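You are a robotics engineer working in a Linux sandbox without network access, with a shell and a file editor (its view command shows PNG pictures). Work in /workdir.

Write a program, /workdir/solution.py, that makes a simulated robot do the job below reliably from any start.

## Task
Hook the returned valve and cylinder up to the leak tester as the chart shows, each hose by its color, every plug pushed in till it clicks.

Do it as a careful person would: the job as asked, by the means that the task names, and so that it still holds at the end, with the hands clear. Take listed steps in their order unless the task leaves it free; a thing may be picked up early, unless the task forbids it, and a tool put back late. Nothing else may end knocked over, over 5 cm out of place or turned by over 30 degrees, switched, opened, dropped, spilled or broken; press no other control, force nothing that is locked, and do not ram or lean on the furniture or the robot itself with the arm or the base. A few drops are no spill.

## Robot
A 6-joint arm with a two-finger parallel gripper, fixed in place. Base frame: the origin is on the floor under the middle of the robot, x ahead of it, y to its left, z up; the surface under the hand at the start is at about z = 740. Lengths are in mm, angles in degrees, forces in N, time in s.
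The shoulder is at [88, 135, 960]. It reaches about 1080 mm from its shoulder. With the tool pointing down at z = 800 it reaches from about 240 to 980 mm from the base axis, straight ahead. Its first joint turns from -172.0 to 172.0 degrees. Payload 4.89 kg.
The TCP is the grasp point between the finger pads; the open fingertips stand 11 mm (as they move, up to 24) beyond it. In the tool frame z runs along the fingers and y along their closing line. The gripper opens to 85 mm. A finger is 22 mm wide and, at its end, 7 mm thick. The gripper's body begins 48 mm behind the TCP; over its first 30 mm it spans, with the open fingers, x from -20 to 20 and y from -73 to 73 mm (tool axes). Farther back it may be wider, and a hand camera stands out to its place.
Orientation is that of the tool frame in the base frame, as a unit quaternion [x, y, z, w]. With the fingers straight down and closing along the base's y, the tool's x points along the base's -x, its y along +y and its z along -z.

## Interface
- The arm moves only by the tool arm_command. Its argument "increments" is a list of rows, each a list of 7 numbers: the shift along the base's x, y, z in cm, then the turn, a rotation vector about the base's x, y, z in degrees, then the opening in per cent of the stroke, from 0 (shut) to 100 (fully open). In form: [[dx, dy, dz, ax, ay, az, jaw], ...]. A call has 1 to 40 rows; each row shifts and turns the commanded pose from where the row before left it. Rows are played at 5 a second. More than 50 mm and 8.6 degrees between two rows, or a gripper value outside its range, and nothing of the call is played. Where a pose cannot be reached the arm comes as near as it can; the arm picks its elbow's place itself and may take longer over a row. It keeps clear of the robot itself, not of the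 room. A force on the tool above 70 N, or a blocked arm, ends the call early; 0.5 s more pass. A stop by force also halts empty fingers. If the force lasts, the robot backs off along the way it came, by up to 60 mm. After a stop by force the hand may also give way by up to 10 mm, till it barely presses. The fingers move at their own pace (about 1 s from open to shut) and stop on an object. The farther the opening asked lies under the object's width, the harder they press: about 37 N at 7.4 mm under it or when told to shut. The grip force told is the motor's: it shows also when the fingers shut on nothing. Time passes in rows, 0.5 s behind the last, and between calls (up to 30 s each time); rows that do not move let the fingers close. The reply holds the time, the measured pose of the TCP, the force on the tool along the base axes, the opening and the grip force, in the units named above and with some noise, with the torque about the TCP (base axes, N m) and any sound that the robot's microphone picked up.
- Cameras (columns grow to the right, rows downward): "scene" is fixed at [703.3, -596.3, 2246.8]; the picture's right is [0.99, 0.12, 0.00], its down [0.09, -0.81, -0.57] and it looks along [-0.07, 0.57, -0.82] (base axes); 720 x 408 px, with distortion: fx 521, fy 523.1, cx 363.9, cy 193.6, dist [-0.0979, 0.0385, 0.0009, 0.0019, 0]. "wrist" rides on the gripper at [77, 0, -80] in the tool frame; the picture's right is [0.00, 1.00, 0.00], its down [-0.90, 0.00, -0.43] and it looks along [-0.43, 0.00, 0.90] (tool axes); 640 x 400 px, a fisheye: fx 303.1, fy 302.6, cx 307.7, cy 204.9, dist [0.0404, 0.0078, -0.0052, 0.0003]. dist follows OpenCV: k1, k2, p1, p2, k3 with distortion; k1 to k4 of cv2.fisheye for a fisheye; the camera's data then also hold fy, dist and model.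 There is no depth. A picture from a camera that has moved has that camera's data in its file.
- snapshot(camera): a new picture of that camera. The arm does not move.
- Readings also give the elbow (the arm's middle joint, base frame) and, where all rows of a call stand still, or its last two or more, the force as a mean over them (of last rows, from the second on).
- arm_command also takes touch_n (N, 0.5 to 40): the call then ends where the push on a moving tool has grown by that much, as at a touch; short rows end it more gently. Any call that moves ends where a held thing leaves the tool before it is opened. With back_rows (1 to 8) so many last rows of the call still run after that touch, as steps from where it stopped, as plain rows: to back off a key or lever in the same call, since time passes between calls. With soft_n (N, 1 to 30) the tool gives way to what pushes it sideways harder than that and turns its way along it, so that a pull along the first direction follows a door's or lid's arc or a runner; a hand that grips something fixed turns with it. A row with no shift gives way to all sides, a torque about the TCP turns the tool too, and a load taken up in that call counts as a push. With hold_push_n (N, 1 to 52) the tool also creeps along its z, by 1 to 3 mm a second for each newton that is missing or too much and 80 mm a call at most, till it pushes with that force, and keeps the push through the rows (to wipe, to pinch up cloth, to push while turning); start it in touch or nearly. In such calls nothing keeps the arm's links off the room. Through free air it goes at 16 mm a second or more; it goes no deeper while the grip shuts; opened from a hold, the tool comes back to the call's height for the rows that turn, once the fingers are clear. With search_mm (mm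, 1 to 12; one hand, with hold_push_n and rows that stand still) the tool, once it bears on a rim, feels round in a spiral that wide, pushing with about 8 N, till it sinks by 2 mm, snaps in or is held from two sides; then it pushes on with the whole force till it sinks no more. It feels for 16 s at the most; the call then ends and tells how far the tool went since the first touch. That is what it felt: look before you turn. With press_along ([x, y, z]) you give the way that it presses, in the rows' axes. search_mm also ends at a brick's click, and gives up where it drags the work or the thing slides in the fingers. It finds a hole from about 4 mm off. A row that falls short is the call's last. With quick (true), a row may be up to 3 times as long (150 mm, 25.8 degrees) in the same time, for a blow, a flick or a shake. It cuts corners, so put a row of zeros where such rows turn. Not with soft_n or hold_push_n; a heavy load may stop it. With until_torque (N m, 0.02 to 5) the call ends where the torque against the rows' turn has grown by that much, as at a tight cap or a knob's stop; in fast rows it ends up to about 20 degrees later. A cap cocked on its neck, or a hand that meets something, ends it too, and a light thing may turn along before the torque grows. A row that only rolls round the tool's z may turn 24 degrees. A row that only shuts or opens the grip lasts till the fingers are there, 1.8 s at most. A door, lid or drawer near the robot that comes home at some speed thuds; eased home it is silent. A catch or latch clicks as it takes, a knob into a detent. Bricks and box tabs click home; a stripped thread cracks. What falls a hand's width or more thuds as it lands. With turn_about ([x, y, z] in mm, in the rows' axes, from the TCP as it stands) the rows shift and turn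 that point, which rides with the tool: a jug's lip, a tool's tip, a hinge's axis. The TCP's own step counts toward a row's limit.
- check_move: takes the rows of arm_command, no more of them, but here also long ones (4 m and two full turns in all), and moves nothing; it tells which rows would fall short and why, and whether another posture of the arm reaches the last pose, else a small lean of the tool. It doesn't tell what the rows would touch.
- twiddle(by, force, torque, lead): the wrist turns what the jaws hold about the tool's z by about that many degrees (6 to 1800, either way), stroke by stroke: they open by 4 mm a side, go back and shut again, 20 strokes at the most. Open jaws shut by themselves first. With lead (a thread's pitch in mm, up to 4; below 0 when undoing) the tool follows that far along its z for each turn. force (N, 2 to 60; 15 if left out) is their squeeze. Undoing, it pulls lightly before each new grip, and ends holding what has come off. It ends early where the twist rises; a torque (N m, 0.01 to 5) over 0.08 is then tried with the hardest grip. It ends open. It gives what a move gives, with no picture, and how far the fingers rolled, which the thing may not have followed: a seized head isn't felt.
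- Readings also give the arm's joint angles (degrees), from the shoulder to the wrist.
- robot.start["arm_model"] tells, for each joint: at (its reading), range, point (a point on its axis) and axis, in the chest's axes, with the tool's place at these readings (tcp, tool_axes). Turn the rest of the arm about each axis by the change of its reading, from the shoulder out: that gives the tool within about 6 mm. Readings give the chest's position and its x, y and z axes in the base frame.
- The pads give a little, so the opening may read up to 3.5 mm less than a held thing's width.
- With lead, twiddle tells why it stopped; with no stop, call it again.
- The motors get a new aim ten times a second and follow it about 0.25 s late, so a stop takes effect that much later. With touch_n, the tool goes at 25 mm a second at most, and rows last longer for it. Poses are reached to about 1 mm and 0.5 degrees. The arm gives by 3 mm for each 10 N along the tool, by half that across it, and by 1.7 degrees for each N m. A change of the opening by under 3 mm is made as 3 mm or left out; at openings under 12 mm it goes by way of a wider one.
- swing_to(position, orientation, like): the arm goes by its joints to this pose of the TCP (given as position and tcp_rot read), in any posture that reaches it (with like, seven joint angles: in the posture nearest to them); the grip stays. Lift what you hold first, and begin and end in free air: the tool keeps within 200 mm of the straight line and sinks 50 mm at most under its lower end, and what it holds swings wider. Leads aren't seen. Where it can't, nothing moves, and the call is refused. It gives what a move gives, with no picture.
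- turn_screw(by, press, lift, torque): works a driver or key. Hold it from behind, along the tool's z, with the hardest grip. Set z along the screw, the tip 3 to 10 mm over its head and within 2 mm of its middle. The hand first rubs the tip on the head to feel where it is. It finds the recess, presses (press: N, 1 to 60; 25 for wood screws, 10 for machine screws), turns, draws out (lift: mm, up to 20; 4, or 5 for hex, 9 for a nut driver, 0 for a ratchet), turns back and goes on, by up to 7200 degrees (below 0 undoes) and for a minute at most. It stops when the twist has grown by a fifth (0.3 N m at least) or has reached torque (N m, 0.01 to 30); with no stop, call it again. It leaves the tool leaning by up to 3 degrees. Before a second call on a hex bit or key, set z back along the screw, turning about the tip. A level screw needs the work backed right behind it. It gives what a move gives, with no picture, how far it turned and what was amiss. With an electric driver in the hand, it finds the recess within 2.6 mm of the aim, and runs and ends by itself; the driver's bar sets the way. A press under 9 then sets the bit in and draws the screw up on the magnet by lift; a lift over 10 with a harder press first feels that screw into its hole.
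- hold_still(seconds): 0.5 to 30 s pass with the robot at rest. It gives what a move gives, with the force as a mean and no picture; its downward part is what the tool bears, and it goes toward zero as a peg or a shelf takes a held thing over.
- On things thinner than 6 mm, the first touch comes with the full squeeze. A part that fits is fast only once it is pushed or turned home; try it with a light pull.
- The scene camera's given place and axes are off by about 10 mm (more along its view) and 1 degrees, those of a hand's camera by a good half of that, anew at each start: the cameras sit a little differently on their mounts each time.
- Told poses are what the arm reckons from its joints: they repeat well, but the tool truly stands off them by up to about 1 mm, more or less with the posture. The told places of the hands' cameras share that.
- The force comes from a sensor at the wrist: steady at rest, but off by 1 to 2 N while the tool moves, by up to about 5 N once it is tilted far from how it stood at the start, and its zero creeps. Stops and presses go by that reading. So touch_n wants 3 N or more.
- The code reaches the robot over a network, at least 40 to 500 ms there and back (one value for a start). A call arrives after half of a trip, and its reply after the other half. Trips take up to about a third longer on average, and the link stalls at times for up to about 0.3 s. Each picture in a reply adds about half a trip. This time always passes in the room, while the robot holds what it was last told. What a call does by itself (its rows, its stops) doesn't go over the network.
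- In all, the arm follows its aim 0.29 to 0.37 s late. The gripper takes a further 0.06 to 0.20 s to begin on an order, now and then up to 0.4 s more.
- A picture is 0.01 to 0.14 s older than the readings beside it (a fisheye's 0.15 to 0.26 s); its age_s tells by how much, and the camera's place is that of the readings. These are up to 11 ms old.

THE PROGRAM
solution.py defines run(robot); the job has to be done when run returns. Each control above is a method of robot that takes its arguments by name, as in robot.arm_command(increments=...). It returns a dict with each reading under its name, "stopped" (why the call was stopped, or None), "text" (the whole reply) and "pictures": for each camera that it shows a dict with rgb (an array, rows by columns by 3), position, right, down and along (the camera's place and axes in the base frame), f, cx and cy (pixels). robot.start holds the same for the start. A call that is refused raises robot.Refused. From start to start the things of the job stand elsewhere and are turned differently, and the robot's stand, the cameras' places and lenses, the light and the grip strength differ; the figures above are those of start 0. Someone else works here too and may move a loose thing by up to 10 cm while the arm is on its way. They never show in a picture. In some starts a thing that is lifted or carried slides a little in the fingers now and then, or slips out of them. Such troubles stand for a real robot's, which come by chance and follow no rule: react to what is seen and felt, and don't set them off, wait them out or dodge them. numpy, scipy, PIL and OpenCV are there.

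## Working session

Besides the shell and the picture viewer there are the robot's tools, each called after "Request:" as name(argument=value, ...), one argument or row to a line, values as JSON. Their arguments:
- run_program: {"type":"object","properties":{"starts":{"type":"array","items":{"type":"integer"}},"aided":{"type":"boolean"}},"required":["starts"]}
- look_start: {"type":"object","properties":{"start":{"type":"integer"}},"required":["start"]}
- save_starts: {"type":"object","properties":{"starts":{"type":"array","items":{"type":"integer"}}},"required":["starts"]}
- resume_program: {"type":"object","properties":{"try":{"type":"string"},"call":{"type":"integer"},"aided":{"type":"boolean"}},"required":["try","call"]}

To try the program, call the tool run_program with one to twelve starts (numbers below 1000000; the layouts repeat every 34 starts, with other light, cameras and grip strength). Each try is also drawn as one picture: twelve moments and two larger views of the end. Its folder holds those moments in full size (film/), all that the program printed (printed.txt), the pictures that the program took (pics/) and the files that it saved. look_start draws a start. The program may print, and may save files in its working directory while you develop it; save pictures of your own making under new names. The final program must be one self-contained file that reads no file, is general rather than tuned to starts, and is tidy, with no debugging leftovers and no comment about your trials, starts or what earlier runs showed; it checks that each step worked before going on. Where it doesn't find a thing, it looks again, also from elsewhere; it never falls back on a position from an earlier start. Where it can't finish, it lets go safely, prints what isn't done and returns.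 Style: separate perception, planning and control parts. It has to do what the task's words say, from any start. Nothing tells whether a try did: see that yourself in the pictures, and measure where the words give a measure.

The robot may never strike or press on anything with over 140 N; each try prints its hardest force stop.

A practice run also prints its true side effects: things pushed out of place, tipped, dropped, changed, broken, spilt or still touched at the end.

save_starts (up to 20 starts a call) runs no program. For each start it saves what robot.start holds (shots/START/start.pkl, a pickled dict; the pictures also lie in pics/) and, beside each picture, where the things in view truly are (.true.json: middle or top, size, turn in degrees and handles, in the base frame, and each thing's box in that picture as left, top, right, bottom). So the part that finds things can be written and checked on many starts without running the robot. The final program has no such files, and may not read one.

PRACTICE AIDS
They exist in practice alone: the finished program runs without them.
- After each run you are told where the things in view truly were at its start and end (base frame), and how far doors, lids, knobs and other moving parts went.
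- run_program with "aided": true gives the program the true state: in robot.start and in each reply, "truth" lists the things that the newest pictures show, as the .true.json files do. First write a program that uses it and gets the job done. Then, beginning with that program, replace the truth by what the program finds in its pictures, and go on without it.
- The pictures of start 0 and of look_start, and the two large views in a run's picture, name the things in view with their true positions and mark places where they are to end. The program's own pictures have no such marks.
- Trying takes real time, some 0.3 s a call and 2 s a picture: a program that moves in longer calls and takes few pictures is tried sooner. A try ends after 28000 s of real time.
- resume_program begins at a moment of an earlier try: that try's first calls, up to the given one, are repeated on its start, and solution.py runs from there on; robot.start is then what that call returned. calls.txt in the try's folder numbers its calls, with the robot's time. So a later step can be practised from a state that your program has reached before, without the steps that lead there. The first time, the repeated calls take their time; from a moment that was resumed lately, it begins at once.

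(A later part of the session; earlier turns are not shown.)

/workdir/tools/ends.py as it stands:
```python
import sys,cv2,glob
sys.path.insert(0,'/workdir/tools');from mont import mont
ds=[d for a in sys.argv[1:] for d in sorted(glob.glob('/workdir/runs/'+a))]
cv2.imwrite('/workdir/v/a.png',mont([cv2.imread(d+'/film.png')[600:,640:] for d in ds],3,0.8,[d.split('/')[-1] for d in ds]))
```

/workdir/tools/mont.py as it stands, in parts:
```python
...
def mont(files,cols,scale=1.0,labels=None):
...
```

```bash
cd /workdir; python3 tools/ends.py '021_*'; python3 - <<'EOF'
import glob,cv2,sys
sys.path.insert(0,'/workdir/tools');from mont import mont
ims=[];lab=[]
for d in ['020_start205','021_start226','021_start228','021_start235']:
    f=sorted(glob.glob(f'/workdir/runs/{d}/pics/*wrist.png'))[1]
    im=cv2.imread(f)[::-1,::-1][20:240,150:510]
    ims.append(cv2.resize(im,None,fx=2.2,fy=2.2,interpolation=cv2.INTER_CUBIC));lab.append(d)
cv2.imwrite('/workdir/v/b.png',mont(ims,2,1,lab))
EOF
cmp solution.py runs/021_start231/solution.py && cmp solution.py runs/020_start205/solution.py && echo same; grep -n -E "open\(|pickle|truth|exec\(|import " solution.py; grep -H Setback runs/02[01]_*/printed.txt
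```

```text
same
6:from contextlib import suppress
7:from dataclasses import dataclass, replace
8:from functools import cached_property, lru_cache
9:from itertools import combinations, product
11:import cv2
12:import numpy as np
13:from scipy import ndimage
14:from scipy.optimize import least_squares
15:from scipy.spatial import cKDTree
16:from scipy.spatial.distance import cdist
17:from scipy.spatial.transform import Rotation
runs/021_start229/printed.txt:Setback with the blue hose: there is no room for the fingers at the plug.
runs/021_start231/printed.txt:Setback with the yellow hose: the hand was held up on its way.
```

View /workdir/v/a.png

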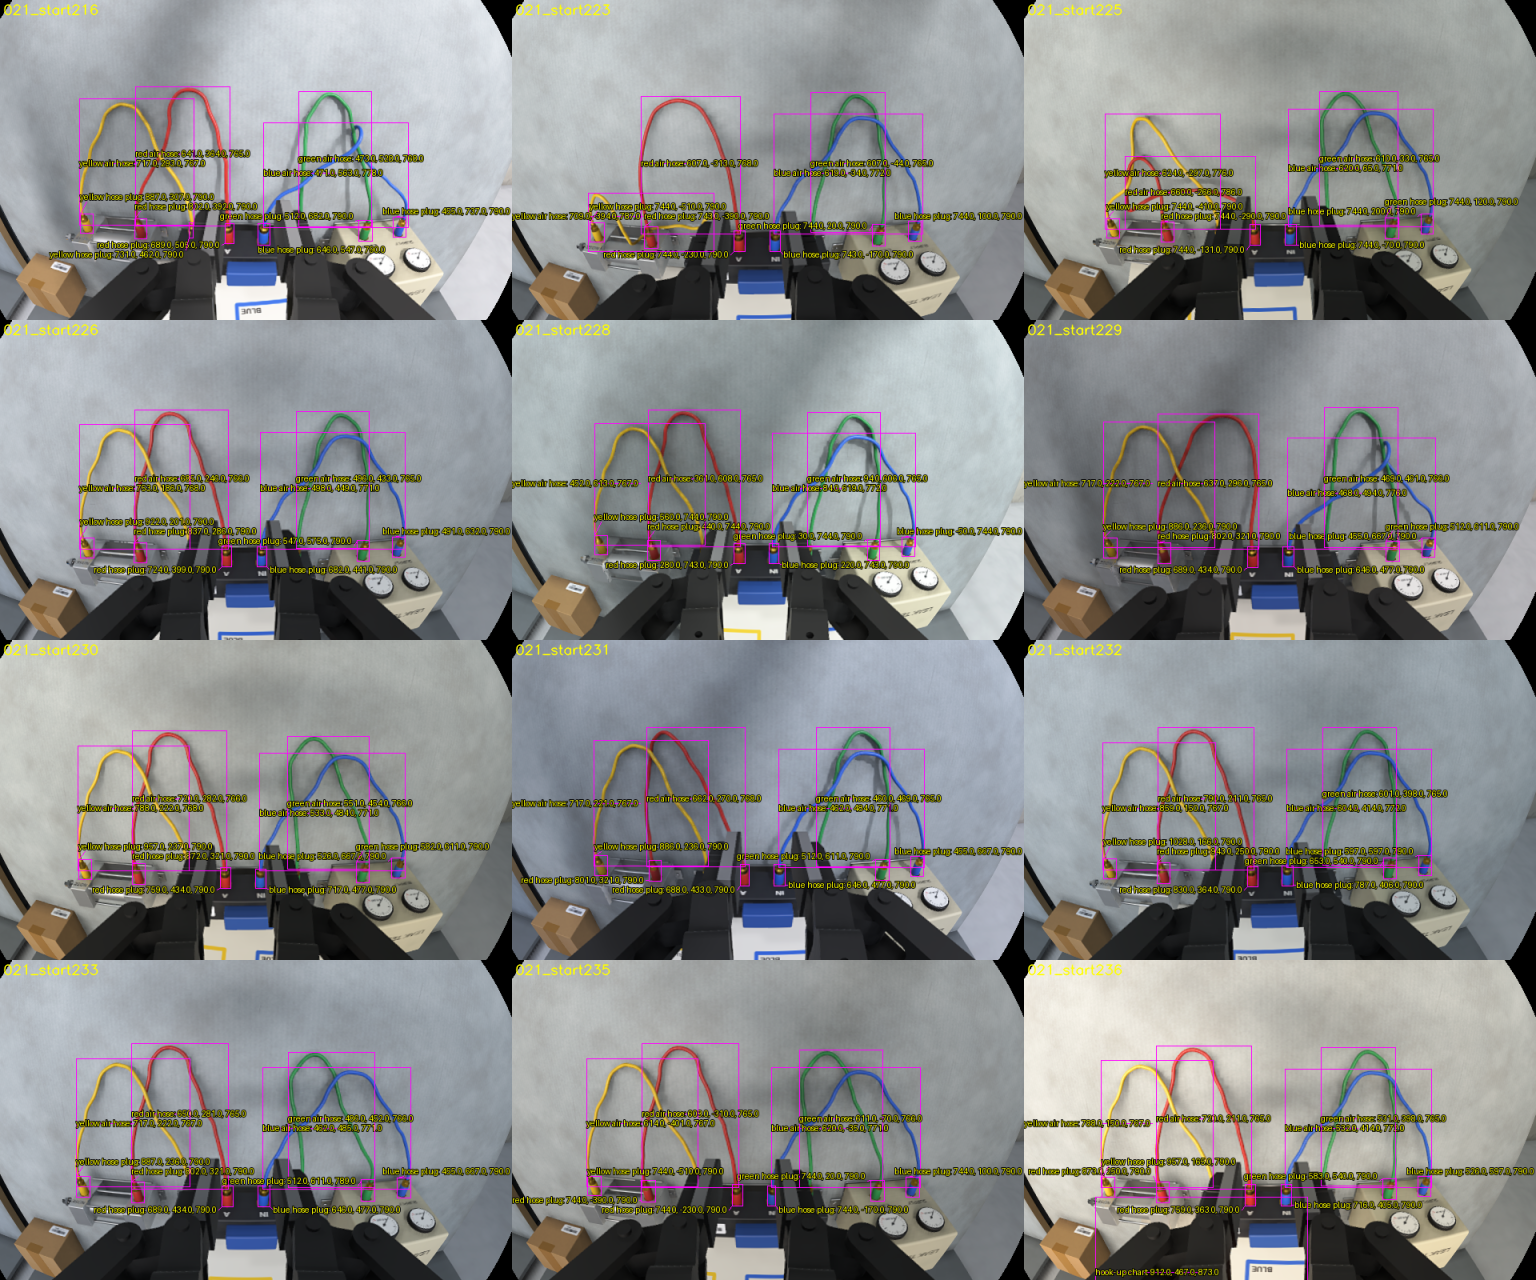

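View /workdir/v/b.png

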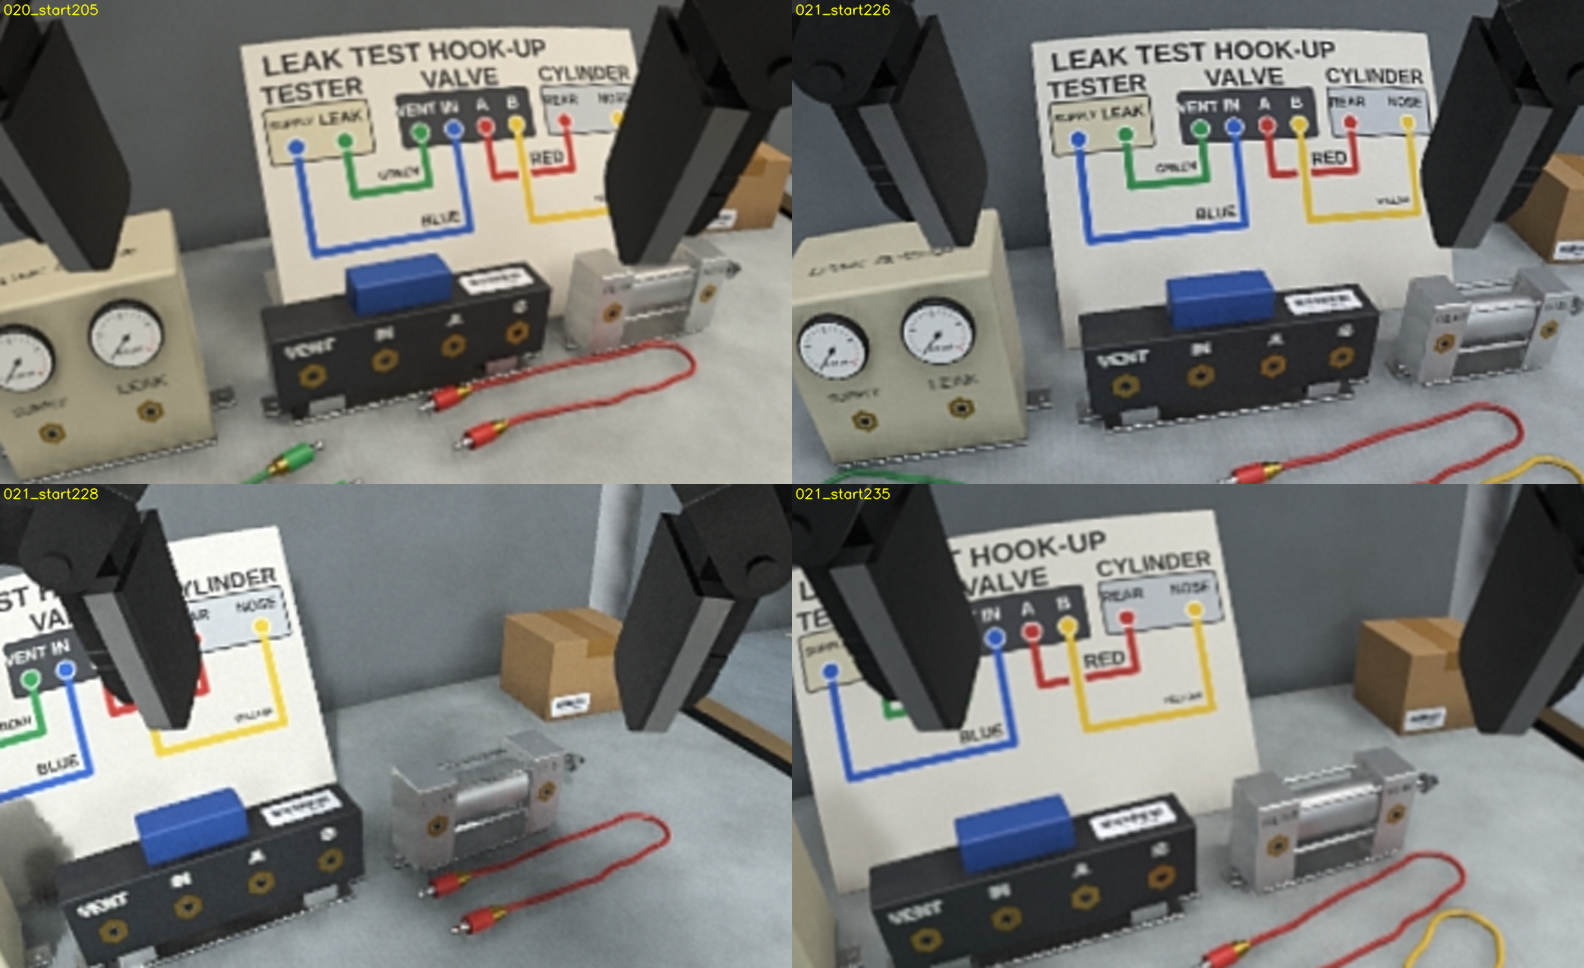

